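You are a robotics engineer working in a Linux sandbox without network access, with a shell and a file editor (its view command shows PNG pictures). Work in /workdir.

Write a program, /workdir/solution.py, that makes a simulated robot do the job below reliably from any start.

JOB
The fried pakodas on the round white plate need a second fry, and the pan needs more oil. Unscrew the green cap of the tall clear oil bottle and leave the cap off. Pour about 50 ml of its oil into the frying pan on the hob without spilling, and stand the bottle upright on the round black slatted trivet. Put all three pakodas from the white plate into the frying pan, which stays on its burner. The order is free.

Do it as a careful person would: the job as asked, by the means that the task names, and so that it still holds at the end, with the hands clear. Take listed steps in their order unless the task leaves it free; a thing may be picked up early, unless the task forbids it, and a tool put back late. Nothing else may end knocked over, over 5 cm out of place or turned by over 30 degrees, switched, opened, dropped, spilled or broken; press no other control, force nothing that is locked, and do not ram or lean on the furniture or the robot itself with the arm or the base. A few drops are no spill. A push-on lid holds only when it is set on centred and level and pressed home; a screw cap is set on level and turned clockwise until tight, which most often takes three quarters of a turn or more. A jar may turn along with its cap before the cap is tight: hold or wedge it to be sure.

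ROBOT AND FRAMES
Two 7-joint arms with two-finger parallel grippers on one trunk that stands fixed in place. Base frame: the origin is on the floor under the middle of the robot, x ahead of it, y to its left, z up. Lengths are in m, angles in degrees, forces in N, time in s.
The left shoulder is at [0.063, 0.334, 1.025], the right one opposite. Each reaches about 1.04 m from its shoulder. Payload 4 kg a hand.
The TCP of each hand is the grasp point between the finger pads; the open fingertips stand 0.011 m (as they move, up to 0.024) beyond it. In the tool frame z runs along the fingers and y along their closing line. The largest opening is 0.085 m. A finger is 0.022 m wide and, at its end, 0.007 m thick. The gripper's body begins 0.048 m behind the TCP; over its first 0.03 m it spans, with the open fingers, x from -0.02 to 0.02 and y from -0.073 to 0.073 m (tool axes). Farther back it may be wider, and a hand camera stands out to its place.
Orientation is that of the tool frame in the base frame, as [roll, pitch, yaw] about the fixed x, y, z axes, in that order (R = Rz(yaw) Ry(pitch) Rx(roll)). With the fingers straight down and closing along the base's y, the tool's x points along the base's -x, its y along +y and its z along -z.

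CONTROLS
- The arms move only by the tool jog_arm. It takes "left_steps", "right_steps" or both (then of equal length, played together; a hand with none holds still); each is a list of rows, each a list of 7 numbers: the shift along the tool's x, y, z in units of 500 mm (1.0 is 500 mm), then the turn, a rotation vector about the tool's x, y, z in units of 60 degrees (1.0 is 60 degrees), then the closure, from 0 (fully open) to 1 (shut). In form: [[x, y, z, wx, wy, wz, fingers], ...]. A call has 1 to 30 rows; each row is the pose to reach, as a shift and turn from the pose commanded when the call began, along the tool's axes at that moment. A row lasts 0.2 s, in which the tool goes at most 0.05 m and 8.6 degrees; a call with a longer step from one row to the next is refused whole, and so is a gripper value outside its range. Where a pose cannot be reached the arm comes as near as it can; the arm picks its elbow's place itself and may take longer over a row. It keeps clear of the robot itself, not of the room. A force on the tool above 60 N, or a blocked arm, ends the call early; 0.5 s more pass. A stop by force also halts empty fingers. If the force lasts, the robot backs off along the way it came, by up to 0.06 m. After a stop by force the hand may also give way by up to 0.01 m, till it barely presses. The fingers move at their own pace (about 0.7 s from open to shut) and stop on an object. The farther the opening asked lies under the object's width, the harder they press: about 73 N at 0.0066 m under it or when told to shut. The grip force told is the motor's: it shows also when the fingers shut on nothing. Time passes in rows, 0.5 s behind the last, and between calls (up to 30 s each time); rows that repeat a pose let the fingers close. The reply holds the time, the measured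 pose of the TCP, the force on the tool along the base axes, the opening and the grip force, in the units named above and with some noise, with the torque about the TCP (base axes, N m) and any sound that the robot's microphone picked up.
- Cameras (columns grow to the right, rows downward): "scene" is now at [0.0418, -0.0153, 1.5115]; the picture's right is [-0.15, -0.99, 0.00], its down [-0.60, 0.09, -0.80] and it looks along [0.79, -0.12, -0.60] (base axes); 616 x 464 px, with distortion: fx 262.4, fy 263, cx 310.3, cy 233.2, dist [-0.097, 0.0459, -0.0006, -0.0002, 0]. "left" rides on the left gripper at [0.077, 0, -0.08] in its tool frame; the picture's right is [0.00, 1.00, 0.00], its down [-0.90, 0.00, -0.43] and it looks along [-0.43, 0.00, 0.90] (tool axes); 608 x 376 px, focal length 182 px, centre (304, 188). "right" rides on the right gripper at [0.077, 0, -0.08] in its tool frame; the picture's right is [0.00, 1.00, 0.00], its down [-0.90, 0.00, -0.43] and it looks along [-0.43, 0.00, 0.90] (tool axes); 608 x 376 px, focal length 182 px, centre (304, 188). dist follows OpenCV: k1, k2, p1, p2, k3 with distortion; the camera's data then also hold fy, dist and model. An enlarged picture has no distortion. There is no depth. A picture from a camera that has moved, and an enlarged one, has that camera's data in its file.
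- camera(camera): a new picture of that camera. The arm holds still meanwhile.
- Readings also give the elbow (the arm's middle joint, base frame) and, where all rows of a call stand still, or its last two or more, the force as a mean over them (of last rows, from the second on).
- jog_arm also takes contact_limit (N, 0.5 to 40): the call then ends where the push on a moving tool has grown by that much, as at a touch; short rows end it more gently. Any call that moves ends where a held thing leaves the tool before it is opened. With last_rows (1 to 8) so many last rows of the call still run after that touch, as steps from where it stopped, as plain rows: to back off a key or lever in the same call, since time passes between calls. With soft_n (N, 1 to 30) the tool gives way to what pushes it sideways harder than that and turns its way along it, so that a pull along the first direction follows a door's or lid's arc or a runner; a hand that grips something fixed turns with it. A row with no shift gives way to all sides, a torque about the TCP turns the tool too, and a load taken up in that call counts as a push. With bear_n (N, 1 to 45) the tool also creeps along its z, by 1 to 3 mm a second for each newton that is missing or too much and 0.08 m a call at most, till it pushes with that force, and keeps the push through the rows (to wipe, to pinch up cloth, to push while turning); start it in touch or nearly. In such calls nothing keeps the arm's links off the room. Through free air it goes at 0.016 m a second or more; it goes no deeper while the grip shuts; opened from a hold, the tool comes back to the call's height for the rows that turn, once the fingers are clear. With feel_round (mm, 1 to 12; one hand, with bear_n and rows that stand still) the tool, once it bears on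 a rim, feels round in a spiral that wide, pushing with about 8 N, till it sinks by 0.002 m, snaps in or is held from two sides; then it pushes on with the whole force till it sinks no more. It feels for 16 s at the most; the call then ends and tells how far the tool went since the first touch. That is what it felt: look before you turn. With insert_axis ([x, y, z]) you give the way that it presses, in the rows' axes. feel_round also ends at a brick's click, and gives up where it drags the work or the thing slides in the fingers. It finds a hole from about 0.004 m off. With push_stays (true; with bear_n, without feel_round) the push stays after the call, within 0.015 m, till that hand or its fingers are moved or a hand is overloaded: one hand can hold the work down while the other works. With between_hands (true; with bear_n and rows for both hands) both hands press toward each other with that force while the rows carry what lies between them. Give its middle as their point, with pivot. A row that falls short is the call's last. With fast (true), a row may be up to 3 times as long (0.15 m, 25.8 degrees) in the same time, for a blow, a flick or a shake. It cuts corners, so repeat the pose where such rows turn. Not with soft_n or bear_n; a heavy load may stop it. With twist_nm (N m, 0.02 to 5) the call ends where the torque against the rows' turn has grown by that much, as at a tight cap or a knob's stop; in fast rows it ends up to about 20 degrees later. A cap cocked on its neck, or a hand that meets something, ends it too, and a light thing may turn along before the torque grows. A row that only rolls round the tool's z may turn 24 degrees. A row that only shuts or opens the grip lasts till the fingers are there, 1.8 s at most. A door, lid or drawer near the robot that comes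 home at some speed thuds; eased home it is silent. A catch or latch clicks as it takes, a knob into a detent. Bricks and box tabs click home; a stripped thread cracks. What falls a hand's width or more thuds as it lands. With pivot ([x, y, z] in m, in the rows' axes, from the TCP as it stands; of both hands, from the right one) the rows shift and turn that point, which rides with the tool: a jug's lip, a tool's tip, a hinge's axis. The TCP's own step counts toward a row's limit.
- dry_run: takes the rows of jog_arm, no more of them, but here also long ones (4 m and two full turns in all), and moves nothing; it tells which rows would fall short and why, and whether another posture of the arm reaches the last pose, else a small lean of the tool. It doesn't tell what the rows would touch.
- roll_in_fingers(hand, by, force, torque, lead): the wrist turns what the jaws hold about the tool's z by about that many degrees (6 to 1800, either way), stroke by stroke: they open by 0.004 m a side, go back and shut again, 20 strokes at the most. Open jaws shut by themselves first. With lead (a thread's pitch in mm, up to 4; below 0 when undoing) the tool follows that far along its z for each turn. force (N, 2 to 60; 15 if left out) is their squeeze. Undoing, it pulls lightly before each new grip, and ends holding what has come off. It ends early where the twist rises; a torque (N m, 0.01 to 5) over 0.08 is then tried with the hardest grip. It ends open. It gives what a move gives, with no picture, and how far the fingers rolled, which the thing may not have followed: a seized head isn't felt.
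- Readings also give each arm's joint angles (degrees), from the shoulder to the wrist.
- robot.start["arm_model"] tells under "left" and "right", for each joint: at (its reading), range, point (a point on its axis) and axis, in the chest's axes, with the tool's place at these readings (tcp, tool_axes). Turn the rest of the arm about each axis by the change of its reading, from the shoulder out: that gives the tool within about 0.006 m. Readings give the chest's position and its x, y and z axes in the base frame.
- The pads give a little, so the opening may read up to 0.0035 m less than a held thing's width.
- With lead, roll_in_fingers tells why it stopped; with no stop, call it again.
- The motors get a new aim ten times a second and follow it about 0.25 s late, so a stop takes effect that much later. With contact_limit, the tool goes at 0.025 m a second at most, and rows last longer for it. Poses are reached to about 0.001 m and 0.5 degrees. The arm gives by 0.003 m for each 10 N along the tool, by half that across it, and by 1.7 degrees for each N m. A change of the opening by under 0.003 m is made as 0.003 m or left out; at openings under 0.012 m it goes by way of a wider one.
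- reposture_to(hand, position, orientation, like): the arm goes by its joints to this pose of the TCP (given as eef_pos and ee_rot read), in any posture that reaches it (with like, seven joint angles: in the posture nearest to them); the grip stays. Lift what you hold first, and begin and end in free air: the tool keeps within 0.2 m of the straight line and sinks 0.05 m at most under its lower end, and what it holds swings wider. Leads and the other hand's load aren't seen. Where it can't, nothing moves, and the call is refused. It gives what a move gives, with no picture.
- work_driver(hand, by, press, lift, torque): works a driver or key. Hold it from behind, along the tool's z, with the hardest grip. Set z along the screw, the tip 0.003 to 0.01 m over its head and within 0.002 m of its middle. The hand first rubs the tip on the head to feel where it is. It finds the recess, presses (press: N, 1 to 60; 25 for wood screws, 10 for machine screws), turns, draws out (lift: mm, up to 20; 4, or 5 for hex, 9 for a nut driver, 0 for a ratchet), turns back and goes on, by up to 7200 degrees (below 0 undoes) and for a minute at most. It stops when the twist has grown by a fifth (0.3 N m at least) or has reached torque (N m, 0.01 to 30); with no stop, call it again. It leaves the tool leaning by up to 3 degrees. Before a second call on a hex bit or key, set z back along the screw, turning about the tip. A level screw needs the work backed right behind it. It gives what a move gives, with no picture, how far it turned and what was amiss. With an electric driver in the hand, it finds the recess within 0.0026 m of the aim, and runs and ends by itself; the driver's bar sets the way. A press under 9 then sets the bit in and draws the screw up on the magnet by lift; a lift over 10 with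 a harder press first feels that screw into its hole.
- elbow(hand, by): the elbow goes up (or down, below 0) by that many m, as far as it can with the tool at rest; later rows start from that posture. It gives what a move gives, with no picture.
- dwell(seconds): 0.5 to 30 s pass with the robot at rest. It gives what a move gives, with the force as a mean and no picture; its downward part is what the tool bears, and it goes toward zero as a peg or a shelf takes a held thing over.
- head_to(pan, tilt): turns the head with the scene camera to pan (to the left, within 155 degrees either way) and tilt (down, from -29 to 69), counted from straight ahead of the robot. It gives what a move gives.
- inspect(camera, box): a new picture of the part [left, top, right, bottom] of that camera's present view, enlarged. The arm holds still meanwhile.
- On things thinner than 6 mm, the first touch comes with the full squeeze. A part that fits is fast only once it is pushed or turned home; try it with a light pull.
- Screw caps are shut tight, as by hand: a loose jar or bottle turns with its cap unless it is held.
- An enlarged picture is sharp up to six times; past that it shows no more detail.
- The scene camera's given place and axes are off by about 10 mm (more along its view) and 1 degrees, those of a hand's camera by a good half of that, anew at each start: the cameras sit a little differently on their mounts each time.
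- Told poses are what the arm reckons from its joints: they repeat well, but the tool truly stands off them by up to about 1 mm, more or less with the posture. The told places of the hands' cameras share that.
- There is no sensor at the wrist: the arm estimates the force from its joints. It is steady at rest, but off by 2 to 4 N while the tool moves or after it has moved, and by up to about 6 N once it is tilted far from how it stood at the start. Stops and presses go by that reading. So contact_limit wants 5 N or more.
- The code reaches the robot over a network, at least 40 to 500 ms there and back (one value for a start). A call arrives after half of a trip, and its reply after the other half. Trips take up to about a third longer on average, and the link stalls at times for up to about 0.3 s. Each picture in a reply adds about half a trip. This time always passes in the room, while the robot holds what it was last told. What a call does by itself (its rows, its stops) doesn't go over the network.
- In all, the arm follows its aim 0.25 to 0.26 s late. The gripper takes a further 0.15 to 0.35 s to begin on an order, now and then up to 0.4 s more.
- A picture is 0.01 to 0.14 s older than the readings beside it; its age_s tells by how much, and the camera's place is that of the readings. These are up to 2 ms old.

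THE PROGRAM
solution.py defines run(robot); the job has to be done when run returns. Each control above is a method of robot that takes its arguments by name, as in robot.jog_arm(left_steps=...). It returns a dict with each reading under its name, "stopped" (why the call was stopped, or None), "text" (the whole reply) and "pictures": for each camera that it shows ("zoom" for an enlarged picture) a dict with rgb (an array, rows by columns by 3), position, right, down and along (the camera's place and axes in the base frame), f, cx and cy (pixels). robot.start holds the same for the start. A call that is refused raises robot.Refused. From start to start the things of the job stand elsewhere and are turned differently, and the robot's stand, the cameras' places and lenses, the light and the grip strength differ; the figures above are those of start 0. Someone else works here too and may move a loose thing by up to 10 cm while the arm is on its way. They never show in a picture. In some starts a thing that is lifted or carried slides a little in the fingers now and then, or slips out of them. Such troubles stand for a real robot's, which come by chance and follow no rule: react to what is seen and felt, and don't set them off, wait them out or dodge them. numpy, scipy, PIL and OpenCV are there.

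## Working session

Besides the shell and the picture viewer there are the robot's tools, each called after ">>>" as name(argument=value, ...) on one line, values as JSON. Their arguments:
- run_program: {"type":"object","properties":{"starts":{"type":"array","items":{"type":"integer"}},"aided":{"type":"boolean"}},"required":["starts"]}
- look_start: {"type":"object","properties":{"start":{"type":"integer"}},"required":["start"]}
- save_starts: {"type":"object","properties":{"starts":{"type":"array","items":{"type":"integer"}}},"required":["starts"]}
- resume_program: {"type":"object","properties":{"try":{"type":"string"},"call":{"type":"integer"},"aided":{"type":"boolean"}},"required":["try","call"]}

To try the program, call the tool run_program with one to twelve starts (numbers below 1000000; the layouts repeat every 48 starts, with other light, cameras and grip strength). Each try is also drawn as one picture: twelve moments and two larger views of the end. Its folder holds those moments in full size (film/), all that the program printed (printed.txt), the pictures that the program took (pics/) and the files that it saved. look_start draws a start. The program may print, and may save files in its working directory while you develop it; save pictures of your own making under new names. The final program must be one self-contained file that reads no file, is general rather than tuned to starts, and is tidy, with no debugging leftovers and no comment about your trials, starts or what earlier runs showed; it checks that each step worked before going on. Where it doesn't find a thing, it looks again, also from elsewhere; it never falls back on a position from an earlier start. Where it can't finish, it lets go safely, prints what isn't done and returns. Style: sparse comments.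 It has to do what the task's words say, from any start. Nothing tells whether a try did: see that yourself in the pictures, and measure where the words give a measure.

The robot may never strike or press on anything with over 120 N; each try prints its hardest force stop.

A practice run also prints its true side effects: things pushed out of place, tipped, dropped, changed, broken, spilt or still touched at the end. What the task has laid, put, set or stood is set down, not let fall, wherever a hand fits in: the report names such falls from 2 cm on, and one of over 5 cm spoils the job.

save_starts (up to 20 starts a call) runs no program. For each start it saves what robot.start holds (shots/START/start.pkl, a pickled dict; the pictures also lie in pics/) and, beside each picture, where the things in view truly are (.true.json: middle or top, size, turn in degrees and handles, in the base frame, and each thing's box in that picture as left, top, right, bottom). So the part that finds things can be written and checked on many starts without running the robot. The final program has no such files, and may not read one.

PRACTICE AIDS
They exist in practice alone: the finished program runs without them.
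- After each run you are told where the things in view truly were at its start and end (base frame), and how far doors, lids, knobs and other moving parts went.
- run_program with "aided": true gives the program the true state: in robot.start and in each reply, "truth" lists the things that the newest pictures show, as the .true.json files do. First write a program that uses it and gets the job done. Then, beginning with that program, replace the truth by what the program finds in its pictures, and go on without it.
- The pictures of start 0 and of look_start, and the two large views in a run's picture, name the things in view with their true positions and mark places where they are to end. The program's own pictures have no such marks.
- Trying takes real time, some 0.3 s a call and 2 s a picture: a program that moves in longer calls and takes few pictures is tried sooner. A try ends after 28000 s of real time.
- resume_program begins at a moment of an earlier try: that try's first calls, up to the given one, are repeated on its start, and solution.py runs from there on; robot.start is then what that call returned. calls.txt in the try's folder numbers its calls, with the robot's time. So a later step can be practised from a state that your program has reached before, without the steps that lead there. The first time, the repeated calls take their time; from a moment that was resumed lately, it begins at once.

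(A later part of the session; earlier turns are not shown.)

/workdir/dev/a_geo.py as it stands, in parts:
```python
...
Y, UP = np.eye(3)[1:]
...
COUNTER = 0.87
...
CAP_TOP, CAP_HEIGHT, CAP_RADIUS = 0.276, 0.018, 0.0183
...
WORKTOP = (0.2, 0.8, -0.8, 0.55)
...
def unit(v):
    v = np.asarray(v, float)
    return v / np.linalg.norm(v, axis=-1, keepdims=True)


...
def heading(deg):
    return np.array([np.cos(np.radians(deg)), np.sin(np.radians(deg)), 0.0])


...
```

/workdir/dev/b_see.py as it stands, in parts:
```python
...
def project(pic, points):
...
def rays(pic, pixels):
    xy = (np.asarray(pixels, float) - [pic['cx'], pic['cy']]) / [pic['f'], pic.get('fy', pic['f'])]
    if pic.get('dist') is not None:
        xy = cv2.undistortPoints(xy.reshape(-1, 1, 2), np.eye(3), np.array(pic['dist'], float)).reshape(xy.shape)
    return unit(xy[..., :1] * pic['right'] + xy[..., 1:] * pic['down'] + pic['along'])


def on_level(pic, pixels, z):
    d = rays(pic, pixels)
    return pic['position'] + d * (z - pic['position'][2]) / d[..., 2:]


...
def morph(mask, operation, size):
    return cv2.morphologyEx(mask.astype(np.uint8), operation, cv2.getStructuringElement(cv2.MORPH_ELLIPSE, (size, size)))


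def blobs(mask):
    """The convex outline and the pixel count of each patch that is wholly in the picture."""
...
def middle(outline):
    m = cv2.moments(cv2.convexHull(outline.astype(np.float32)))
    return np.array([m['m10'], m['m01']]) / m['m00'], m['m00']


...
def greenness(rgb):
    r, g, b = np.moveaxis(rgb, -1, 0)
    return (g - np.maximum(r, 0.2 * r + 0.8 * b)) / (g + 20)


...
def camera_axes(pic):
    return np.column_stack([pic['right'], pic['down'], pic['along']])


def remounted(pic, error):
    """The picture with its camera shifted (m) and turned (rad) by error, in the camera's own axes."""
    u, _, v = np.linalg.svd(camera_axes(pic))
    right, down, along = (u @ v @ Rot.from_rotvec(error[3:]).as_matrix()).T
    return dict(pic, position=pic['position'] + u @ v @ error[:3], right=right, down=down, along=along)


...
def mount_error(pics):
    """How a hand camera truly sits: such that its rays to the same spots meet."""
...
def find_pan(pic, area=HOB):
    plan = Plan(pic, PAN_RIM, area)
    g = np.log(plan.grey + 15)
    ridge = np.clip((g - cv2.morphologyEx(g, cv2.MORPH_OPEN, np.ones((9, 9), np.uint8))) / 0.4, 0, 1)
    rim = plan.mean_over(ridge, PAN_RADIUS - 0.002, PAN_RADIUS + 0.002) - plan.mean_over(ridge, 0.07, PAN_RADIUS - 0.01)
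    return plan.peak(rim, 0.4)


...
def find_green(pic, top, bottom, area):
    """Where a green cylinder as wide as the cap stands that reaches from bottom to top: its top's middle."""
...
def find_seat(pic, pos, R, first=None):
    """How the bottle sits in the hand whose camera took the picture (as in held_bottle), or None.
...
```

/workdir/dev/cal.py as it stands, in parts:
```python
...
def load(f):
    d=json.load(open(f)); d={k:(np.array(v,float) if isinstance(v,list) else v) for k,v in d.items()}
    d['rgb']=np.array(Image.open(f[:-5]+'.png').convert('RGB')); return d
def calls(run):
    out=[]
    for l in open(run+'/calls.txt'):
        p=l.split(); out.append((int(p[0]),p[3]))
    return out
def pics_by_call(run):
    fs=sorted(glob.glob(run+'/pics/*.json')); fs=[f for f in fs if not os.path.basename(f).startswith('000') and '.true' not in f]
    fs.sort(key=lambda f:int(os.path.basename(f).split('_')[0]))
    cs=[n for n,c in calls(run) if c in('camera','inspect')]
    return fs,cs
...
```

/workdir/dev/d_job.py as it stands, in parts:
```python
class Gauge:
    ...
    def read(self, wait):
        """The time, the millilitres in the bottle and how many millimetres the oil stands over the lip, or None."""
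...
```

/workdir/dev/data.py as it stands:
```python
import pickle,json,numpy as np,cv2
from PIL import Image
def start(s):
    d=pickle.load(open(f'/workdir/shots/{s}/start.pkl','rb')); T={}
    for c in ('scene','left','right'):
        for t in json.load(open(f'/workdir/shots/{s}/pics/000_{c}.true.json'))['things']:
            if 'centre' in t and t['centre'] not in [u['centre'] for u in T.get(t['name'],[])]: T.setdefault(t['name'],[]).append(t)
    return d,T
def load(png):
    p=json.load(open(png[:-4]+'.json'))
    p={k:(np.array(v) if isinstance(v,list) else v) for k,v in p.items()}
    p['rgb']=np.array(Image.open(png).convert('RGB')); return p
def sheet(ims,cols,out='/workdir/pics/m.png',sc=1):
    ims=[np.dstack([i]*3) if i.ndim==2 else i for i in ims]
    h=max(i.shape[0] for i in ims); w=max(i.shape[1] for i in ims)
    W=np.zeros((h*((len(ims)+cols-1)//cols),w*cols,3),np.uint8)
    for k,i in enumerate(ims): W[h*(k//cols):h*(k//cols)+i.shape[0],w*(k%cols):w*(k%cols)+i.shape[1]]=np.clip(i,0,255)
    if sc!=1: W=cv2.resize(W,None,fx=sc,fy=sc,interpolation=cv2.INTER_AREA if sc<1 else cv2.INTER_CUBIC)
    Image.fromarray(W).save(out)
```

View /tmp/a.png

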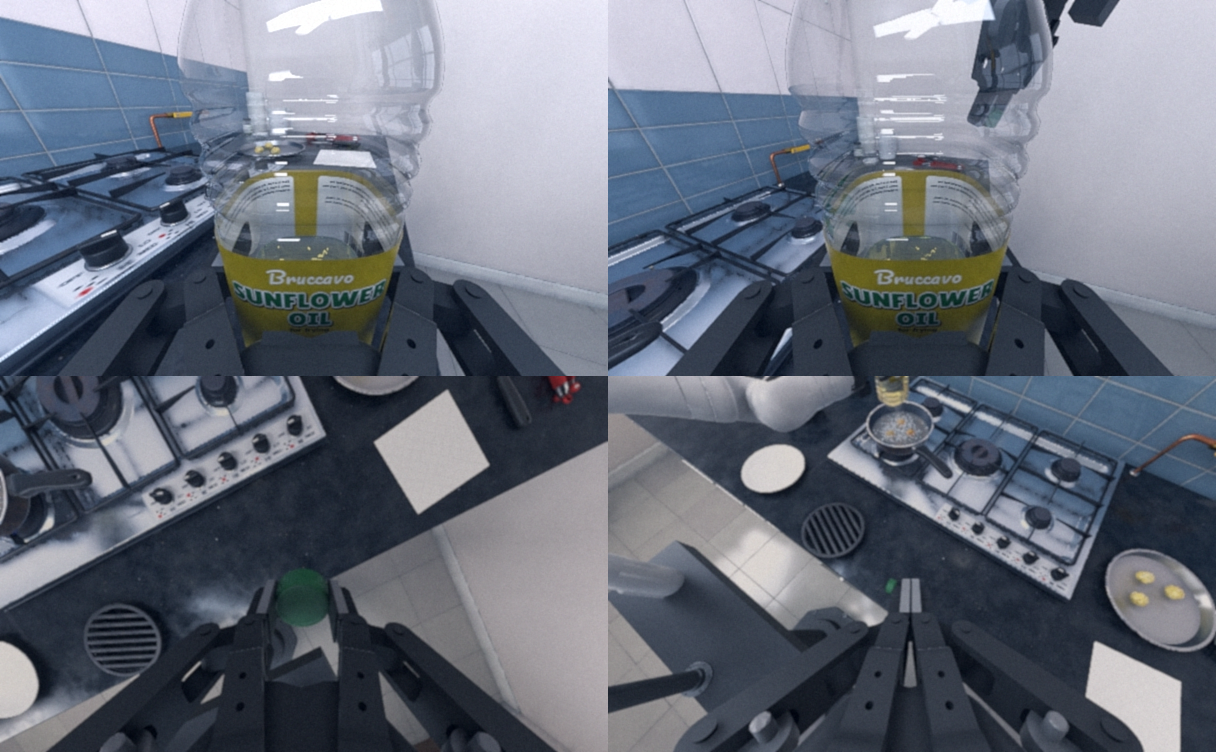

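```bash
cd /workdir/dev; cat cal.py; cat lib.py; cat mk.sh final.sh; cat dev_head.py; grep -h "seat\|in hand" ../runs/036_*/log.txt | awk '{print}' | head -80
```

```text
from lib import *
import json, re, pickle
from PIL import Image
def load(f):
    d=json.load(open(f)); d={k:(np.array(v,float) if isinstance(v,list) else v) for k,v in d.items()}
    d['rgb']=np.array(Image.open(f[:-5]+'.png').convert('RGB')); return d
def calls(run):
    out=[]
    for l in open(run+'/calls.txt'):
        p=l.split(); out.append((int(p[0]),p[3]))
    return out
def pics_by_call(run):
    fs=sorted(glob.glob(run+'/pics/*.json')); fs=[f for f in fs if not os.path.basename(f).startswith('000') and '.true' not in f]
    fs.sort(key=lambda f:int(os.path.basename(f).split('_')[0]))
    cs=[n for n,c in calls(run) if c in('camera','inspect')]
    return fs,cs
if __name__=='__main__':
    for r in ['/workdir/runs/035_start973','/workdir/runs/034_start1','/workdir/runs/035_start972']:
        if os.path.exists(r):
            fs,cs=pics_by_call(r); print(r,len(fs),len(cs)); print([(c,os.path.basename(f)) for c,f in zip(cs,fs)][:30])
import os
os.chdir('/tmp')
exec(open('/workdir/dev/a_geo.py').read()+open('/workdir/dev/dev_head.py').read()+open('/workdir/dev/b_see.py').read())
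def log(*a): print(*a)
from data import *
import glob
np.set_printoptions(precision=3,suppress=True,linewidth=200)
#!/bin/bash
cd /workdir/dev; cat a_geo.py dev_head.py b_see.py c_arm.py d_job.py "$@" > ../solution.py; python3 -m py_compile ../solution.py
#!/bin/bash
cd /workdir/dev; cat a_geo.py b_see.py c_arm.py d_job.py | grep -v '#DEV' | python3 -c "
import sys,re
s=sys.stdin.read()
s=re.sub(r'\n{4,}','\n\n\n',s)
s=re.sub(r'\n\n\n(    def )',r'\n\n\1',s)
s=re.sub(r'([^\n])\n\n(class |def |# ------)',lambda m:m[1]+('\n\n' if m[1]!='\n' and re.search(r'# -{20,} [^\n]*$',s[:m.start()+1]) else '\n\n\n')+m[2],s)
s=s.replace('except self.link.robot.Refused as why:\n            self.move','except self.link.robot.Refused:\n            self.move')
sys.stdout.write(s.rstrip()+'\n')" > ${1:-../solution.py}; python3 -m py_compile ${1:-../solution.py}
_LOG = open('log.txt', 'w')  #DEV
_JOB = []  #DEV
def log(*a):  #DEV
    np.set_printoptions(precision=3, suppress=True, linewidth=200)  #DEV
    l = _JOB[0].link if _JOB else None  #DEV
    print('[%s %s]' % (getattr(l, 'count', 0), l.now['t']) if l else '', *a, file=_LOG, flush=True)  #DEV
[213 363.6]  seat [-2.015 -0.168  5.253  1.182] 0.71
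[220 405.2]  seat [-0.049  0.    -0.037  0.03 ] 0.69
[220 405.2] in hand 0.0756 34.5 None
[230 429.2]  seat [-0.193  0.    -0.179 -0.003] 0.82
[230 429.2] in hand 0.0756 34.9 None
[233 435.2]  seat [ 0.943  0.    -2.061 -0.349] 0.73
[233 435.2] in hand 0.076 34.9 None
[359 541.7]  seat [-0.001  0.    -0.149  0.051] 0.79
[359 541.7] in hand 0.0756 34.4 None
[364 549.8]  seat [ 0.746  0.    -0.     0.303] 0.71
[364 549.8] in hand 0.0756 33.3 None
[217 356.1]  seat [-1.878  0.608  3.606  1.383] 0.71
[224 397.8]  seat [ 0.16   0.    -0.099  0.125] 0.66
[224 397.8] in hand 0.076 32.8 None
[234 421.2]  seat [ 0.428  0.    -1.01  -0.043] 0.8
[234 421.2] in hand 0.076 33.4 None
[237 427.0]  seat [ 1.436  0.    -2.475 -0.488] 0.66
[237 427.0] in hand 0.076 33.5 None
[405 563.8]  seat [-0.093  0.    -0.74  -0.021] 0.77
[405 563.8] in hand 0.076 32.3 None
[410 572.3]  seat [ 0.389  0.     0.059 -0.172] 0.69
[410 572.3] in hand 0.076 32.5 None
[221 356.9]  seat [-4.001 -0.462  6.768  1.466] 0.65
[228 399.1]  seat [ 0.117  0.    -0.002  0.029] 0.58
[228 399.1] in hand 0.0757 35.2 None
[238 423.3]  seat [ 0.443  0.     0.266 -0.344] 0.71
[238 423.3] in hand 0.0757 35.0 None
[241 428.9]  seat [-0.621  0.    -0.27  -0.032] 0.65
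[241 428.9] in hand 0.0759 35.5 None
[421 570.1]  seat [ 0.115  0.     0.275 -0.44 ] 0.75
[421 570.1] in hand 0.0757 34.8 None
[426 577.8]  seat [-4.365  0.    -0.455  0.773] 0.59
[426 577.8] in hand 0.0757 34.4 None
[217 372.1]  seat [-2.499 -1.229  5.213  1.414] 0.6
[224 415.9]  seat [0.419 0.    0.    0.065] 0.57
[224 415.9] in hand 0.0756 33.7 None
[234 438.9]  seat [ 0.386  0.     0.42  -0.154] 0.74
[234 438.9] in hand 0.0756 33.7 None
[237 445.6]  seat [-0.411  0.     0.003 -0.081] 0.65
[237 445.6] in hand 0.076 34.0 None
[406 595.2]  seat [ 0.084  0.     0.778 -0.004] 0.74
[406 595.2] in hand 0.0756 33.3 None
[411 603.3]  seat [ 0.427  0.     0.008 -0.148] 0.6
[411 603.3] in hand 0.0756 33.1 None
[258 429.0]  seat [-0.706 -1.092  3.755  0.559] 0.61
[265 471.0]  seat [-0.64   0.     0.023  0.116] 0.59
[265 471.0] in hand 0.0759 28.7 None
[275 493.4]  seat [0.07  0.    0.902 0.07 ] 0.76
[275 493.4] in hand 0.0759 28.3 None
[278 499.6]  seat [-1.572  0.     0.671 -0.005] 0.68
[278 499.6] in hand 0.0764 29.1 None
[406 619.1]  seat [-0.18   0.     0.991 -0.002] 0.77
[406 619.1] in hand 0.0759 28.3 None
[411 627.1]  seat [ 0.511  0.    -0.008  0.072] 0.64
[411 627.1] in hand 0.0759 28.8 None
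[200 385.3]  seat [-0.794 -0.441  5.029  1.725] 0.61
[207 427.8]  seat [-0.678  0.    -0.002  0.025] 0.6
[207 427.8] in hand 0.0757 33.6 None
[217 453.7]  seat [-0.464  0.    -0.194  0.007] 0.68
[217 453.7] in hand 0.0757 34.2 None
[220 460.7]  seat [-0.7    0.    -0.67  -0.318] 0.63
[220 460.7] in hand 0.0757 34.0 None
[330 584.9]  seat [-0.306  0.    -0.549  0.001] 0.71
[330 584.9] in hand 0.0757 33.8 None
[335 594.5]  seat [ 0.212  0.    -0.068  0.167] 0.59
[335 594.5] in hand 0.0757 34.3 None
[199 328.2]  seat [-4.906  0.111  2.511  1.357] 0.69
[206 369.2]  seat [ 0.032  0.    -0.095  0.027] 0.69
[206 369.2] in hand 0.0757 35.9 None
[216 393.2]  seat [ 0.003  0.     0.038 -0.039] 0.73
[216 393.2] in hand 0.0757 36.5 None
[219 399.7]  seat [ 0.446  0.    -0.568 -0.503] 0.63
[219 399.7] in hand 0.0757 37.0 None
[350 506.5]  seat [ 0.1    0.    -0.007 -0.305] 0.71
[350 506.5] in hand 0.0757 36.1 None
[355 515.1]  seat [-0.018  0.     0.026 -0.059] 0.66
[355 515.1] in hand 0.0757 36.4 None
[221 379.7]  seat [-2.988  0.021  4.331  1.38 ] 0.66
[228 421.8]  seat [ 0.747  0.     0.015 -0.089] 0.68
[228 421.8] in hand 0.076 28.8 None
```

```bash
cd /workdir/dev; cat mock.py; cat mock_extra.py; nproc
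```

```text
import os,sys,traceback,numpy as np
os.environ['OMP_NUM_THREADS']='1'
os.chdir('/tmp'); sys.path.insert(0,'/workdir/dev')
from data import start
from scipy.spatial.transform import Rotation as Rot
class Refused(Exception): pass
# bottle model
g=np.arange(-0.039,0.0391,0.001); zz=np.arange(0.004,0.273,0.002)
X,Y,Z=np.meshgrid(g,g,zz,indexing='ij')
half=np.interp(Z,[0.185,0.245],[0.0385,0.0125]); rad=np.interp(Z,[0.185,0.21,0.245],[0.02,0.0277,0.0125])
ins=np.hypot(np.maximum(abs(X)-half+rad,0),np.maximum(abs(Y)-half+rad,0))<rad
Yi,Zi=Y[ins],Z[ins]
TS=np.arange(50,130,1.0)
VRET=np.array([(((Zi-0.273)*np.cos(np.radians(t))-(Yi-0.0125)*np.sin(np.radians(t)))<0).sum()*0.002 for t in TS])
VRET=np.convolve(np.pad(VRET,1,'reflect',reflect_type='odd'),[.25,.5,.25],'valid')
class Mock:
    Refused=Refused
    def __init__(s,n,S,seed=0,V=None):
        s.rng=np.random.default_rng(n+1000*seed); s.S=S
        d,T=start(n); s.start=d; s.t=0; s.lat=s.rng.uniform(0.04,0.5); s.warn=[]
        c=lambda k:np.array(T[k][0]['centre'],float)
        s.pan=S['at_height'](c('frying pan')+[0.034,0.076,0],S['PAN_RIM']); s.plate=S['at_height'](s.pan+[-0.328,0.28,0],0.89)
        s.bottle=S['at_height'](c('sunflower oil bottle'),0.87); s.byaw=T['sunflower oil bottle'][0]['yaw']
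        s.trivet=S['at_height'](c('trivet'),0.888) if 'trivet' in T else next(t for t in (S['find_trivet0'](d['pictures'][k]) for k in ('left','right','scene')) if t is not None)
        s.pak=[S['at_height'](s.plate+o,0.8885) for o in ([-.025,.04,0],[-.025,-.04,0],[.04,0,0])]
        s.ch={h:S['Chain'](d['arm_model'][h],np.array(d['chest position']),d['chest axes']) for h in ('left','right')}
        s.p={h:np.array(d[h+'_eef_pos']) for h in s.ch}; s.R={h:Rot.from_euler('xyz',d[h+'_ee_rot'],degrees=True).as_matrix() for h in s.ch}
        s.q={h:np.array(d[h+'_joint angles'],float) for h in s.ch}
        s.w={h:0.085 for h in s.ch}; s.f={h:0 for h in s.ch}; s.held={h:None for h in s.ch}
        s.capoff=False; s.cap=None; s.V=s.V0=V or s.rng.uniform(250,600); s.bias=0; s.drift=0; s.terr=0; s.calls=0; s.pics=0; s.tpour=None
        s.k=s.rng.uniform(0.7,1.4); s.tiltlag=0
    def tick(s,dt):
        n=max(1,int(dt/0.05)); acc=[]
        for _ in range(n):
            if s.held['left'] and s.held['left'][0]=='bottle':
                tilt=np.degrees(np.arccos(min(1,s.R['left'][2,0])))+s.terr
                s.tiltlag+=(tilt-s.tiltlag)*min(1,dt/n/0.25)
                ex=s.V-np.interp(s.tiltlag,TS,VRET,left=1e4)
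                if ex>0:
                    s.V-=s.k*6.6*(ex/55)**1.5*dt/n
                    s.tpour=s.tpour or s.t
            s.drift+=-s.drift*dt/n/60+s.rng.normal()*0.008*np.sqrt(dt/n); s.t+=dt/n
            acc.append((s.V0-s.V)*0.92*9.81e-3+s.bias+s.drift)
        return np.mean(acc)
    def reply(s,stopped=None,**k):
        s.calls+=1
        r=dict(t=round(s.t,1),stopped=stopped,text='',pictures={}); r.update(k)
        for h in s.ch:
            r.update({h+'_eef_pos':s.p[h].round(4).tolist(),h+'_ee_rot':Rot.from_matrix(s.R[h]).as_euler('xyz',degrees=True).round(2).tolist(),h+'_grip_width':s.w[h],h+'_gripper_force':s.f[h],h+'_joint angles':s.q[h].round(1).tolist(),h+'_wrist_force':[0,0,0],h+'_moment':[0,0,0]})
        r['truth']=[dict(name='sunflower oil bottle',centre=(s.bottle+[0,0,0.136]).tolist(),yaw=s.byaw,tilt=0)]
        s.tick(s.lat*s.rng.uniform(1,1.5))
        return r
    def follow(s,h,p,R):
        ch=s.ch[h]; q=s.q[h].copy(); lo,hi=np.array(s.start['arm_model'][h]['range'],float).T
        for i in range(12):
            P,Q,pts,ax=ch.forward(q); miss=np.r_[p-P,0.3*Rot.from_matrix(R@Q.T).as_rotvec()]
            if np.linalg.norm(miss)<3e-4: break
            J=np.vstack([np.cross(ax,P-pts).T,0.3*ax.T]); q=np.clip(q+np.degrees(J.T@np.linalg.solve(J@J.T+1e-4*np.eye(6),miss)),lo,hi)
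        if np.linalg.norm(miss)>2e-3 or np.abs(q-s.q[h]).max()>25 or (np.minimum(q-lo,hi-q)<1).any():
            f=[x.name for x in traceback.extract_stack() if 'solution' in x.filename]
            s.warn.append(('/'.join(f[1:-2]),h,p.round(2).tolist(),q.round().astype(int).tolist(),round(np.linalg.norm(miss),3)))
        s.q[h]=q; s.set(h,p,R)
    def set(s,h,p,R):
        k=s.held[h]
        if k:
            if k[0]=='pak': s.pak[k[1]]=p+R@k[2]
            elif k[0]=='cap' and s.capoff: s.cap=p+R@k[2]
            else:
                s.bottle=p+R@k[2]; s.byaw+=np.degrees(Rot.from_matrix(R@s.R[h].T).as_rotvec()[2])
        s.p[h],s.R[h]=p,R
    def grip(s,h,w):
        p,R=s.p[h],s.R[h]; obj=None
        s.order=getattr(s,'order',{'left':0.085,'right':0.085})
        if abs(w-s.w[h])<0.0015 or w==getattr(s,'lastw'+h,None): s.__dict__['lastw'+h]=w; w=s.order[h]
        else: s.__dict__['lastw'+h]=w
        s.order[h]=w
        for i,k in enumerate(s.pak):
            if np.linalg.norm(k-p)<0.025: obj=('pak',i,R.T@(k-p)); size=0.029
        if np.linalg.norm(s.bottle+[0,0,0.28]-p)<0.02 and not s.capoff: obj=('cap',0,R.T@(s.bottle-p)); size=0.036
        if s.capoff and np.linalg.norm(s.cap-p)<0.03: obj=('cap',0,R.T@(s.cap-p)); size=0.036
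        if s.held[h] and s.held[h][0]=='bottle' or np.linalg.norm(s.bottle+[0,0,0.1]-p)<0.02: obj=('bottle',0,R.T@(s.bottle-p)); size=0.0785
        if obj and w<size: s.held[h]=obj; s.w[h]=size; s.f[h]=min(73,(size-w)*(2300 if obj[0]=='pak' else 11000))
        else: s.held[h]=None; s.w[h]=w; s.f[h]=0
    def floor(s,h,p):
        k=s.held[h]
        if k and (k[0]=='bottle' or k[0]=='cap' and not s.capoff):
            b=p+s.R[h]@k[2]; return b[2]<(0.888 if np.linalg.norm((b-s.trivet)[:2])<0.09 else 0.87)-0.0005
        return p[2]-0.0225<(0.878 if np.linalg.norm((p-s.plate)[:2])<0.1 else 0.87)
    def jog_arm(s,left_steps=None,right_steps=None,contact_limit=None,**k):
        h='left' if left_steps else 'right'; rows=np.array(left_steps or right_steps)
        assert 1<=len(rows)<=30 and np.isfinite(rows).all() and (0<=rows[:,6]).all() and (rows[:,6]<=1).all()
        p0,R0=s.p[h].copy(),s.R[h].copy(); a,A=p0,R0; poses=[]
        for r in rows:
            p,R=p0+R0@r[:3]*0.5,R0@Rot.from_rotvec(r[3:6]*60,degrees=True).as_matrix()
            if np.linalg.norm(p-a)>0.05 or np.degrees(Rot.from_matrix(A.T@R).magnitude())>8.6: raise Refused('row too long %.3f %.1f'%(np.linalg.norm(p-a),np.degrees(Rot.from_matrix(A.T@R).magnitude())))
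            a,A=p,R; poses.append((p,R,r[6]))
        stopped=None
        for p,R,c in poses:
            if s.floor(h,p):
                if not contact_limit: s.warn.append(('rammed',h,p))
                stopped='contact'; break
            dt=max(0.2,np.linalg.norm(p-s.p[h])/0.025 if contact_limit else 0)
            if np.linalg.norm(p-s.p[h])>1e-4: s.bias=s.rng.normal()*0.5; s.terr=s.rng.normal()*0.25
            s.follow(h,p,R); s.grip(h,0.085*(1-c)); s.tick(dt)
        if h=='left' and s.held[h] and s.held[h][0]=='bottle' and s.R[h][2,0]<0.3:
            e=s.rng.normal()*0.17; s.set(h,s.p[h],s.R[h]@Rot.from_rotvec([0,0,e-getattr(s,'e',0)],degrees=True).as_matrix()); s.e=e
        s.tick(0.5)
        return s.reply(stopped)
    def reposture_to(s,hand,position,orientation,like):
        s.q[hand]=np.array(like); s.set(hand,np.array(position),Rot.from_euler('xyz',orientation,degrees=True).as_matrix()); s.tick(3.5); return s.reply()
    def pic(s,camera):
        s.pics+=1; p=dict(s.start['pictures'][camera]); p['hand']=camera
        if camera!='scene':
            R=s.R[camera]; p.update(position=s.p[camera]+R@[0.077,0,-0.08],right=R[:,1],down=R@[-.9,0,-.43],along=R@[-.43,0,.9])
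        return p
    def camera(s,camera): return {k:v for k,v in s.reply(pictures={camera:s.pic(camera)}).items() if k in ('pictures','truth')}
    def inspect(s,camera,box):
        assert 0<=box[0]<box[2]<=616 and 0<=box[1]<box[3]<=464,box
        return {k:v for k,v in s.reply(pictures={'zoom':s.pic(camera)}).items() if k in ('pictures','truth')}
    def head_to(s,pan,tilt): return s.reply()
    def dwell(s,seconds):
        m=s.tick(seconds); s.tick(0.5); return s.reply(**{'left_mean force':[0,0,round(m+s.rng.normal()*0.008,2)]})
    def follow2(s,h):
        q=s.q[h].copy(); q[6]=s.rng.uniform(150,175); s.R[h]=s.ch[h].forward(q)[1]; s.q[h]=q
    def roll_in_fingers(s,hand,**k):
        s.capoff=True; s.follow2(hand); s.cap=s.bottle+[0,0,0.267]; s.held[hand]=('cap',0,s.R[hand].T@(s.cap-s.p[hand])); s.tick(40); return s.reply(text='it has come off its thread and is still held')
def one(n,seed=0,V=None):
    S={}; exec(compile(open('/workdir/solution.py').read(),'solution.py','exec'),S)
    S['find_trivet0']=S['find_trivet']; m=Mock(n,S,seed,V)
    ins=lambda p,a:a is None or a[0]<p[0]<a[1] and a[2]<p[1]<a[3]
    ell=np.c_[0.0155*np.cos(np.arange(0,6.3,.3)),0.018*np.sin(np.arange(0,6.3,.3))]
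    def bare(pics,edge,bottle,trivet):
        x,y=np.meshgrid(np.arange(0.2,0.8,0.01),np.arange(-0.8,0.55,0.01),indexing='ij'); P=np.c_[x.ravel(),y.ravel(),np.full(x.size,0.87)]
        return P,np.min([P[:,0]-(m.pan[0]-0.478),m.pan[0]-0.21-P[:,0],S['apart'](P,trivet)-0.09,S['apart'](P,m.plate)-0.1,P[:,1]+0.8],0)
    S.update(find_pan=lambda *a,**k:m.pan.copy(),find_plate=lambda *a,**k:m.plate.copy(),find_trivet=lambda *a,**k:m.trivet.copy(),mount_error=lambda p:np.zeros(6),bare_worktop=bare,find_facing=lambda *a:m.byaw,
      find_cap=lambda p,a=None:m.bottle+[0,0,0.276],find_pakodas=lambda p,z,a,core=0:[(S['at_height'](k,z),k[:2]+ell) for k in m.pak if ins(k,a)])
    if os.path.exists('/workdir/dev/mock_extra.py'): exec(open('/workdir/dev/mock_extra.py').read())
    err=''
    try: S['run'](m)
    except Exception: err=traceback.format_exc()[-420:]
    return n,m,err
def line(n):
    n,m,err=one(n)
    w={}
    for x in m.warn: w.setdefault(x[0],x)
    return '%d t %.0f after pour %.0f calls %d pics %d V0 %.0f poured %.1f inpan %d off %.3f %s %s'%(n,m.t,m.t-(m.tpour or m.t),m.calls,m.pics,m.V0,m.V0-m.V,sum(np.linalg.norm((k-m.pan)[:2])<0.07 for k in m.pak),np.linalg.norm(m.bottle-m.trivet),list(w.values()) or '',err)
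if __name__=='__main__':
    import multiprocessing,warnings; warnings.simplefilter('ignore')
    if len(sys.argv)==1: print(dict(zip(TS[10:50:3].astype(int).tolist(),VRET[10:50:3].round().tolist())))
    with multiprocessing.Pool(2) as P:
        for l in P.imap(line,list(map(int,sys.argv[1:])) or range(48)): print(l,flush=True)
import scipy.optimize as so
m.V=m.V0=V or m.rng.uniform(300,480)
thr=m.rng.normal(1.9,0.9); slope=m.rng.normal()*1.0
def level_of(foot,axes,V,S=S,so=so): return so.brentq(lambda l:S['oil_volume'](foot,axes,l)-V,foot[2]-0.1,foot[2]+0.3,xtol=2e-5)
def tick(dt,m=m,S=S,thr=thr,level_of=level_of):
    n=max(1,int(dt/0.15))
    for _ in range(n):
        if m.held['left'] and m.held['left'][0]=='bottle' and m.R['left'][2,0]<0.2:
            foot,axes=S['held_bottle'](m.p['left'],m.R['left'],np.zeros(4))
            h=1000*(level_of(foot,axes,m.V)-(foot+axes@S['LIP'])[2])-thr
            m.hl=getattr(m,'hl',-5); m.hl+=(h-m.hl)*min(1,dt/n/0.35)
            if m.hl>0: m.V-=m.k*0.16*m.hl**2.5*dt/n; m.tpour=m.tpour or m.t
        m.t+=dt/n
    return (m.V0-m.V)*0.009025
m.tick=tick
oldfollow=m.follow
def follow(h,p,R,m=m,oldfollow=oldfollow):
    if h=='left': m.tmove=m.t; m.off=m.rng.normal()*3.5
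    oldfollow(h,p,R)
m.follow=follow
def oil(pic,foot,axes,m=m,level_of=level_of,slope=slope):
    tilt=np.degrees(np.arccos(axes[2,0]))
    return level_of(foot,axes,m.V+m.off+slope*(tilt-88)+m.rng.normal()*(1.5+18*np.exp(-(m.t-m.tmove-0.7)/1.0)))
S.update(find_seat=lambda *a:np.zeros(4),find_oil_level=oil)
2
```

```bash
cd /workdir/dev; for d in ../runs/036_*; do echo $d; grep -h " seat" $d/log.txt | awk '{ $1="";$2=""; printf "%s |", $0} END {print ""}' | sed 's/  */ /g; s/seat//g' | python3 -c "
import sys,re
s=sys.stdin.read()
print(re.sub(r'-?\d+\.\d*',lambda m:'%.0f'%float(m[0]) if s[m.end():m.end()+2]!=' |' else m[0],s).strip())"; done; grep -h "  ! " ../runs/036_*/log.txt | sed 's/^\[[^]]*\]//' | cut -c1-110 | sed 's/[0-9.]\+/N/g' | sort | uniq -c | sort -rn | head -20
```

```text
../runs/036_start972
[-2 -0 5 1] 0.71 |  [-0 0 -0 0 ] 0.69 |  [-0 0 -0 -0] 0.82 |  [ 1 0 -2 -0] 0.73 |  [-0 0 -0 0] 0.79 |  [ 1 0 -0 0] 0.71 |
../runs/036_start973
[-2 1 4 1] 0.71 |  [ 0 0 -0 0] 0.66 |  [ 0 0 -1 -0] 0.8 |  [ 1 0 -2 -0] 0.66 |  [-0 0 -1 -0] 0.77 |  [ 0 0 0 -0] 0.69 |
../runs/036_start979
[-4 -0 7 1] 0.65 |  [ 0 0 -0 0] 0.58 |  [ 0 0 0 -0] 0.71 |  [-1 0 -0 -0] 0.65 |  [ 0 0 0 -0 ] 0.75 |  [-4 0 -0 1] 0.59 |
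../runs/036_start980
[-2 -1 5 1] 0.6 |  [0 0 0 0] 0.57 |  [ 0 0 0 -0] 0.74 |  [-0 0 0 -0] 0.65 |  [ 0 0 1 -0] 0.74 |  [ 0 0 0 -0] 0.6 |
../runs/036_start982
[-1 -1 4 1] 0.61 |  [-1 0 0 0] 0.59 |  [0 0 1 0 ] 0.76 |  [-2 0 1 -0] 0.68 |  [-0 0 1 -0] 0.77 |  [ 1 0 -0 0] 0.64 |
../runs/036_start983
[-1 -0 5 2] 0.61 |  [-1 0 -0 0] 0.6 |  [-0 0 -0 0] 0.68 |  [-1 0 -1 -0] 0.63 |  [-0 0 -1 0] 0.71 |  [ 0 0 -0 0] 0.59 |
../runs/036_start985
[-5 0 3 1] 0.69 |  [ 0 0 -0 0] 0.69 |  [ 0 0 0 -0] 0.73 |  [ 0 0 -1 -1] 0.63 |  [ 0 0 -0 -0] 0.71 |  [-0 0 0 -0] 0.66 |
../runs/036_start987
[-3 0 4 1 ] 0.66 |  [ 1 0 0 -0] 0.68 |  [ 0 0 -0 -0] 0.71 |  [ 1 0 -1 -0] 0.65 |  [-0 0 -1 0] 0.67 |  [ 1 0 -1 0] 0.57 |
../runs/036_start988
[-3 0 5 2] 0.66 |  [0 0 0 0] 0.62 |  [-0 0 -0 -0] 0.62 |  [ 1 0 -2 -0] 0.69 |  [-0 0 -0 0] 0.62 |  [ 1 0 0 -0] 0.62 |
../runs/036_start989
[-2 -0 3 1] 0.75 |  [-0 0 0 -0] 0.71 |  [-5 0 -1 0] 0.65 |  [-4 0 -3 -0] 0.7 |  [-8 0 -2 0] 0.58 |  [-18 0 -2 2] 0.46 |
../runs/036_start991
[-2 -2 4 1] 0.68 |  [-1 0 -0 0] 0.64 |  [ 0 0 1 -0] 0.76 |  [-1 0 -0 -0] 0.69 |  [-0 0 1 -0] 0.73 |  [ 0 0 -0 0] 0.63 |
../runs/036_start992
[-2 1 2 1] 0.64 |  [-1 0 0 0 ] 0.64 |  [-0 0 -0 0] 0.79 |  [ 2 0 -3 -0] 0.68 |  [-0 0 -0 0] 0.79 |  [ 0 0 -0 0] 0.69 |
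     16     ! jog_arm stopped in row N (right hand): the force on the tool changed by as much as was asked; the comma
     14     ! jog_arm stopped in row N (left hand): the force on the tool changed by as much as was asked; the comman
     12     ! roll_in_fingers it has come off its thread and is still held {'fingers rolled': -N, 'strokes': N}
      4     ! jog_arm stopped in row N (left hand): the force on the tool changed by as much as was asked; the command
      1     ! jog_arm stopped in row N (right hand): the force on the tool changed by as much as was asked; the comman
```

```bash
cd /workdir/dev; cat > s1.py <<'E'
from cal import *
import sys
def left_pics(run):
    fs,cs=pics_by_call(run); by=dict(zip(cs,fs))
    L=[(c,load(by[c])) for c in cs if by[c].endswith('left.json')]
    return L
def tool(p):
    C=camera_axes(p); M=np.column_stack([[0,1,0],unit([-0.90,0,-0.43]),unit([-0.43,0,0.90])])
    R=C@M.T; u,_,v=np.linalg.svd(R); R=u@v
    return p['position']-R@[0.077,0,-0.08],R
def held_pics(run):
    L=left_pics(run)
    m=mount_error([p for c,p in L[:6]])
    roll=[n for n,c in calls(run) if c=='roll_in_fingers'][0]
    k=max(i for i,(c,p) in enumerate(L) if c<roll)
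    return [(c,remounted(p,m),*tool(p)) for c,p in L[k:-1]]
if __name__=='__main__':
    import pickle
    out={}
    for r in sorted(glob.glob('/workdir/runs/03[567]_*')):
        try: out[r.split('/')[-1]]=held_pics(r)
        except Exception as e: print(r,'skip',e)
    pickle.dump(out,open('/tmp/held.pkl','wb')); print(len(out))
E
time python3 s1.py 2>&1 | tail
```

```text
/workdir/runs/035_start972 skip list index out of range
/workdir/runs/035_start973 skip list index out of range
34
real	1m8.588s
user	0m57.475s
sys	0m11.644s
```

```bash
cd /workdir/dev; cat > s2.py <<'E'
from cal import *
import pickle
H=pickle.load(open('/tmp/held.pkl','rb'))
def ring(pic,pos,R):
    out=[]
    green=greenness(cv2.GaussianBlur(pic['rgb'].astype(np.float32),(0,0),0.8))>0.1
    for outline,filled in blobs(morph(green,cv2.MORPH_CLOSE,5)):
        centre,size=middle(outline)
        w=np.ptp(outline[:,0])
        if w<35: continue
        ray=rays(pic,centre); p=pic['position']+ray*2*0.0176*pic['f']/w/(ray@pic['along'])
        out.append((centre.round(),round(w),round(np.ptp(outline[:,1])),(R.T@(p-pos)*1000).round()))
    return out
import builtins
for k,v in H.items():
    for c,p,pos,R in v:
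        r=ring(p,pos,R)
        r=[x for x in r if x[3][0]>30 and abs(x[3][1])<25]
        if r: print(k,c,r)
for k in ('037_start966','036_start989'):
    v=H[k]; first=find_seat(v[0][1],v[0][2],v[0][3])
    for c,p,pos,R in v[1:]:
        print(c,end=''); find_seat(p,pos,R,first)
E
time python3 s2.py
```

```text
037_start966 246 [(array([299.,  95.]), 90, 14, array([84.,  0., -5.]))]
037_start966 257 [(array([298.,  94.]), 88, 14, array([85., -0., -3.]))]
037_start966 260 [(array([291.,  94.]), 75, 12, array([85., -4., 11.]))]
037_start966 289 [(array([298.,  94.]), 88, 13, array([85., -0., -3.]))]
037_start966 294 [(array([299.,  92.]), 85, 13, array([86.,  0.,  0.]))]
 seat [-0.457  0.068  3.21   0.761] 0.63
246 seat [ 4.354  0.    -0.008  0.957] 0.08
257 seat [8.217 0.    0.002 4.248] 0.1
260 seat [ 1.912  0.     0.017 -0.167] 0.11
289 seat [8.178 0.    0.003 4.375] 0.09
294 seat [30.507  0.    -0.002 -2.03 ] 0.12
 seat [-2.626 -0.272  1.567  0.703] 0.75
197 seat [0.001 0.    0.    0.   ] 0.72
207 seat [-5.133  0.    -0.41   0.679] 0.75
210 seat [-4.967  0.    -0.767  0.227] 0.7
385 seat [-8.462  0.    -0.912  1.444] 0.7
390 seat [-18.05    0.     -1.342   2.474] 0.46
real	0m4.093s
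user	0m3.983s
sys	0m0.353s
```

```bash
cd /workdir/dev; mkdir -p old/037; cp a_geo.py b_see.py c_arm.py d_job.py old/037/; cp ../solution.py old/037/solution.py
cat > s3.py <<'E'
from cal import *
import pickle, io, contextlib
H=pickle.load(open('/tmp/held.pkl','rb'))
for k,v in H.items():
    f=io.StringIO()
    with contextlib.redirect_stdout(f):
        first=find_seat(v[0][1],v[0][2],v[0][3])
        for c,p,pos,R in v[1:]: find_seat(p,pos,R,first)
    L=[re.findall(r'-?\d+\.\d*',l) for l in f.getvalue().splitlines()]
    print(k,' | '.join('%3.0f %2.0f %2.0f %s'%(float(l[0]),float(l[2]),float(l[3]),l[4]) for l in L))
r='/workdir/runs/037_start998'
fs,cs=pics_by_call(r); by=dict(zip(cs,fs))
p=load(by[229]); print(find_green(p,COUNTER+0.025,COUNTER,WORKTOP))
import s1
print(s1.tool(load(by[225]))[0], find_pan(p))
E
time python3 s3.py
```

```text
035_start960  -1  5  1 0.67 |   0 -0  0 0.66 |  -0 -0  0 0.78 |  -0 -0  0 0.7 |  -5 -1  1 0.67 | -10 -1  2 0.54
035_start962  -3  2  1 0.72 |  -0  0 -0 0.72 |  -0  0  0 0.81 |  -0  0 -0 0.69 |  -0 -0  0 0.78 |  -0  0 -0 0.7
035_start964  -3  3  1 0.71 |   0  0  0 0.64 |   0  0  0 0.81 |  -0  0 -0 0.72 |   0 -0 -0 0.82 |  -6 -3  2 0.64
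035_start968  -4  5  1 0.68 |   0 -0 -0 0.6 |   0 -0  0 0.83 |   0  0 -0 0.68 |   0  0 -0 0.81 |   0  0  0 0.71
035_start969  -2  5  1 0.64 |  -2 -0  0 0.68 |  -8 -1  1 0.72 |  -8 -1  1 0.62 |  -8 -1  1 0.71 | -11 -1  1 0.53
035_start970  -3  3  1 0.64 |  -0  0  0 0.63 |  -0 -0 -0 0.75 |  -0  0 -0 0.67 |  -3 -0  1 0.68 |  -3  0  1 0.57
035_start971  -2  3  1 0.67 |   0  0 -0 0.66 |   0 -0 -0 0.77 |  -0  0 -0 0.72 |   0 -0 -0 0.77 |   0 -0 -0 0.69
035_start974  -2  3  2 0.63 |   0  0 -0 0.61 |   0 -0 -0 0.73 |  -0  0 -0 0.67 |  -0  0 -0 0.75 |   0  0 -0 0.61
035_start976  -2  2  1 0.75 |  -0  0 -0 0.78 |   0  0  0 0.88 |  -5 -3  1 0.77 |  -5 -3  1 0.83 |  -5 -3  1 0.76
035_start977  -1  7  1 0.64 |  -0 -0 -0 0.64 |   0 -0 -0 0.77 |   0 -0 -0 0.67 |  -0 -0 -0 0.77 |  -0  0 -0 0.64
036_start972  -3  4  1 0.71 |   0  0  0 0.69 |   0  0 -0 0.85 |   0  0 -0 0.74 |   0  0  0 0.81 |   0  0  0 0.71
036_start973  -2  3  1 0.71 |  -0  0 -0 0.67 |  -0 -0  0 0.81 |  -0  0 -0 0.68 |  -0 -0 -0 0.77 |  -0 -0  0 0.7
036_start979  -5  7  1 0.65 |   0  0  0 0.58 |   0  0 -0 0.74 |   0 -0  0 0.65 |   0  0 -0 0.76 |  -5 -1  1 0.58
036_start980  -3  5  2 0.6 |  -0  0 -0 0.58 |   0  0 -0 0.75 |  -0  0 -0 0.64 |   0  0 -0 0.75 |   0 -0  0 0.6
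036_start982  -2  5  1 0.61 |  -0  0  0 0.59 |   0 -0  0 0.77 |   0 -0  0 0.68 |   0 -0  0 0.77 |   0 -0  0 0.64
036_start983  -2  4  2 0.61 |   0  0  0 0.6 |  -0 -0 -0 0.74 |  -0 -0 -0 0.64 |  -0 -0  0 0.76 |  -0 -0  0 0.6
036_start985  -6  2  1 0.69 |   0  0  0 0.69 |   0 -0  0 0.76 |  -0 -0 -0 0.63 |   0 -0 -0 0.76 |   0  0  0 0.67
036_start987  -3  3  1 0.66 |   0 -0  0 0.68 |   0  0  0 0.75 |  -0 -0  0 0.66 |  -0 -1  0 0.7 |  -0 -1  0 0.57
036_start988  -1 -2  1 0.65 |   0  0 -0 0.63 |   0  0 -0 0.79 |  -0  0 -0 0.69 |   0 -0 -0 0.76 |   0  0  0 0.62
036_start989  -3  2  1 0.75 |   0  0  0 0.72 |  -5 -0  1 0.75 |  -5 -1  0 0.7 |  -8 -1  1 0.7 | -18 -1  2 0.46
036_start991  -3  4  1 0.68 |  -0 -0  0 0.64 |   0 -0  0 0.76 |  -0 -0 -0 0.68 |   0 -0  0 0.75 |   0 -0  0 0.63
036_start992  -3  2  1 0.64 |   0  0  0 0.64 |   0  0  0 0.8 |  -0  0  0 0.69 |  -0 -0  0 0.79 |   0 -0  0 0.69
037_start1001  -3  3  1 0.63 |   0 -0  0 0.59 |   0 -0  0 0.75 |  -0 -0  0 0.65 |   0 -0 -0 0.75 |  -4 -2  1 0.6
037_start1002  -3  4  1 0.68 |   0 -0  0 0.69 |  -0 -0  0 0.8 |  -0 -0  0 0.76 |  -0 -0  0 0.8 |  -0 -0  0 0.68
037_start1004  -3  3  1 0.55 |   0 -0  0 0.57 |  -4 -2  1 0.75 |  -4 -1  1 0.64 |  -4 -2  1 0.72 |  -8 -3  2 0.49
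037_start1006  -4  3  2 0.67 |  -0  0 -0 0.66 |  -2 -1  0 0.74 |  -6 -2  1 0.59 |  -6 -2  1 0.65 |  -9 -2  2 0.51
037_start966  -0  3  1 0.63 |   4 -0  1 0.08 |   8  0  4 0.1 |   2  0 -0 0.11 |   8  0  4 0.09 |  31 -0 -2 0.12
037_start967  -1  4  1 0.77 |   0  0  0 0.71 |  -0  0 -0 0.8 |  -0  0 -0 0.68 |  -0  0 -0 0.79 |   0  0  0 0.72
037_start981  -4  4  1 0.63 |   0 -0  0 0.6 |   0 -0  0 0.79 |   0 -0 -0 0.69 |   0 -0 -0 0.77 |   0 -0  0 0.64
037_start994  -2  4  2 0.62 |  -0 -0  0 0.65 |  -2 -0  0 0.73 |  -2 -1 -0 0.65 |  -7  1  2 0.57 | -13  0  3 0.42
037_start995  -2  3  1 0.65 |  -0  0  0 0.66 |  -0 -0  0 0.79 |  -0 -0  0 0.65 |  -0 -0  0 0.78 |  -6 -2  1 0.56
037_start997  -4  3  1 0.69 |   0  0 -0 0.66 |   0  0  0 0.82 |  -0  0  0 0.67 |   0 -0  0 0.77 |   0 -0 -0 0.67
037_start998  -3  4  2 0.68 |   0  0  0 0.62 |   0  0  0 0.79 |  -0 -0 -0 0.69 |   0  0  0 0.77 |  -0  0  0 0.64
037_start999  -3  3  1 0.7 | -14 -0  0 0.59 | -14 -0 -0 0.74 | -15 -0 -0 0.62 | -14 -0 -0 0.71 | -14 -0  0 0.62
None
[ 0.477 -0.547  1.192] [ 0.893 -0.043  0.961]
real	0m54.303s
user	0m54.105s
sys	0m0.356s
```

```bash
cd /workdir/dev; cat > s4.py <<'E'
from cal import *
r='/workdir/runs/037_start998'
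fs,cs=pics_by_call(r); by=dict(zip(cs,fs))
for c in [c for c in cs if c>=229 and by[c].endswith('right.json')]:
    pic=load(by[c])
    green = greenness(cv2.GaussianBlur(pic['rgb'].astype(np.float32), (0, 0), 0.8)) > 0.1
    circle = np.array([heading(a) for a in range(0, 360, 10)]) * CAP_RADIUS
    for outline,n in blobs(morph(green, cv2.MORPH_CLOSE, 5)):
        centre,size=middle(outline); p=on_level(pic,centre,COUNTER+0.012)
        print(c,p,size,[middle(project(pic,p+np.vstack([circle,circle*0.96-h*UP])))[1] for h in (0.018,0.025)])
E
python3 s4.py
```

```text
229 [ 0.473 -0.316  0.882] 100.39028564468026 [164.00156454951502, 170.383906299714]
351 [ 0.472 -0.32   0.882] 114.59029785171151 [164.876268947497, 169.39827987086028]
353 [ 0.471 -0.32   0.882] 116.79031005874276 [164.82188672828488, 169.38451030408032]
357 [ 0.472 -0.319  0.882] 113.79031005874276 [164.91377302305773, 169.5310168066062]
```

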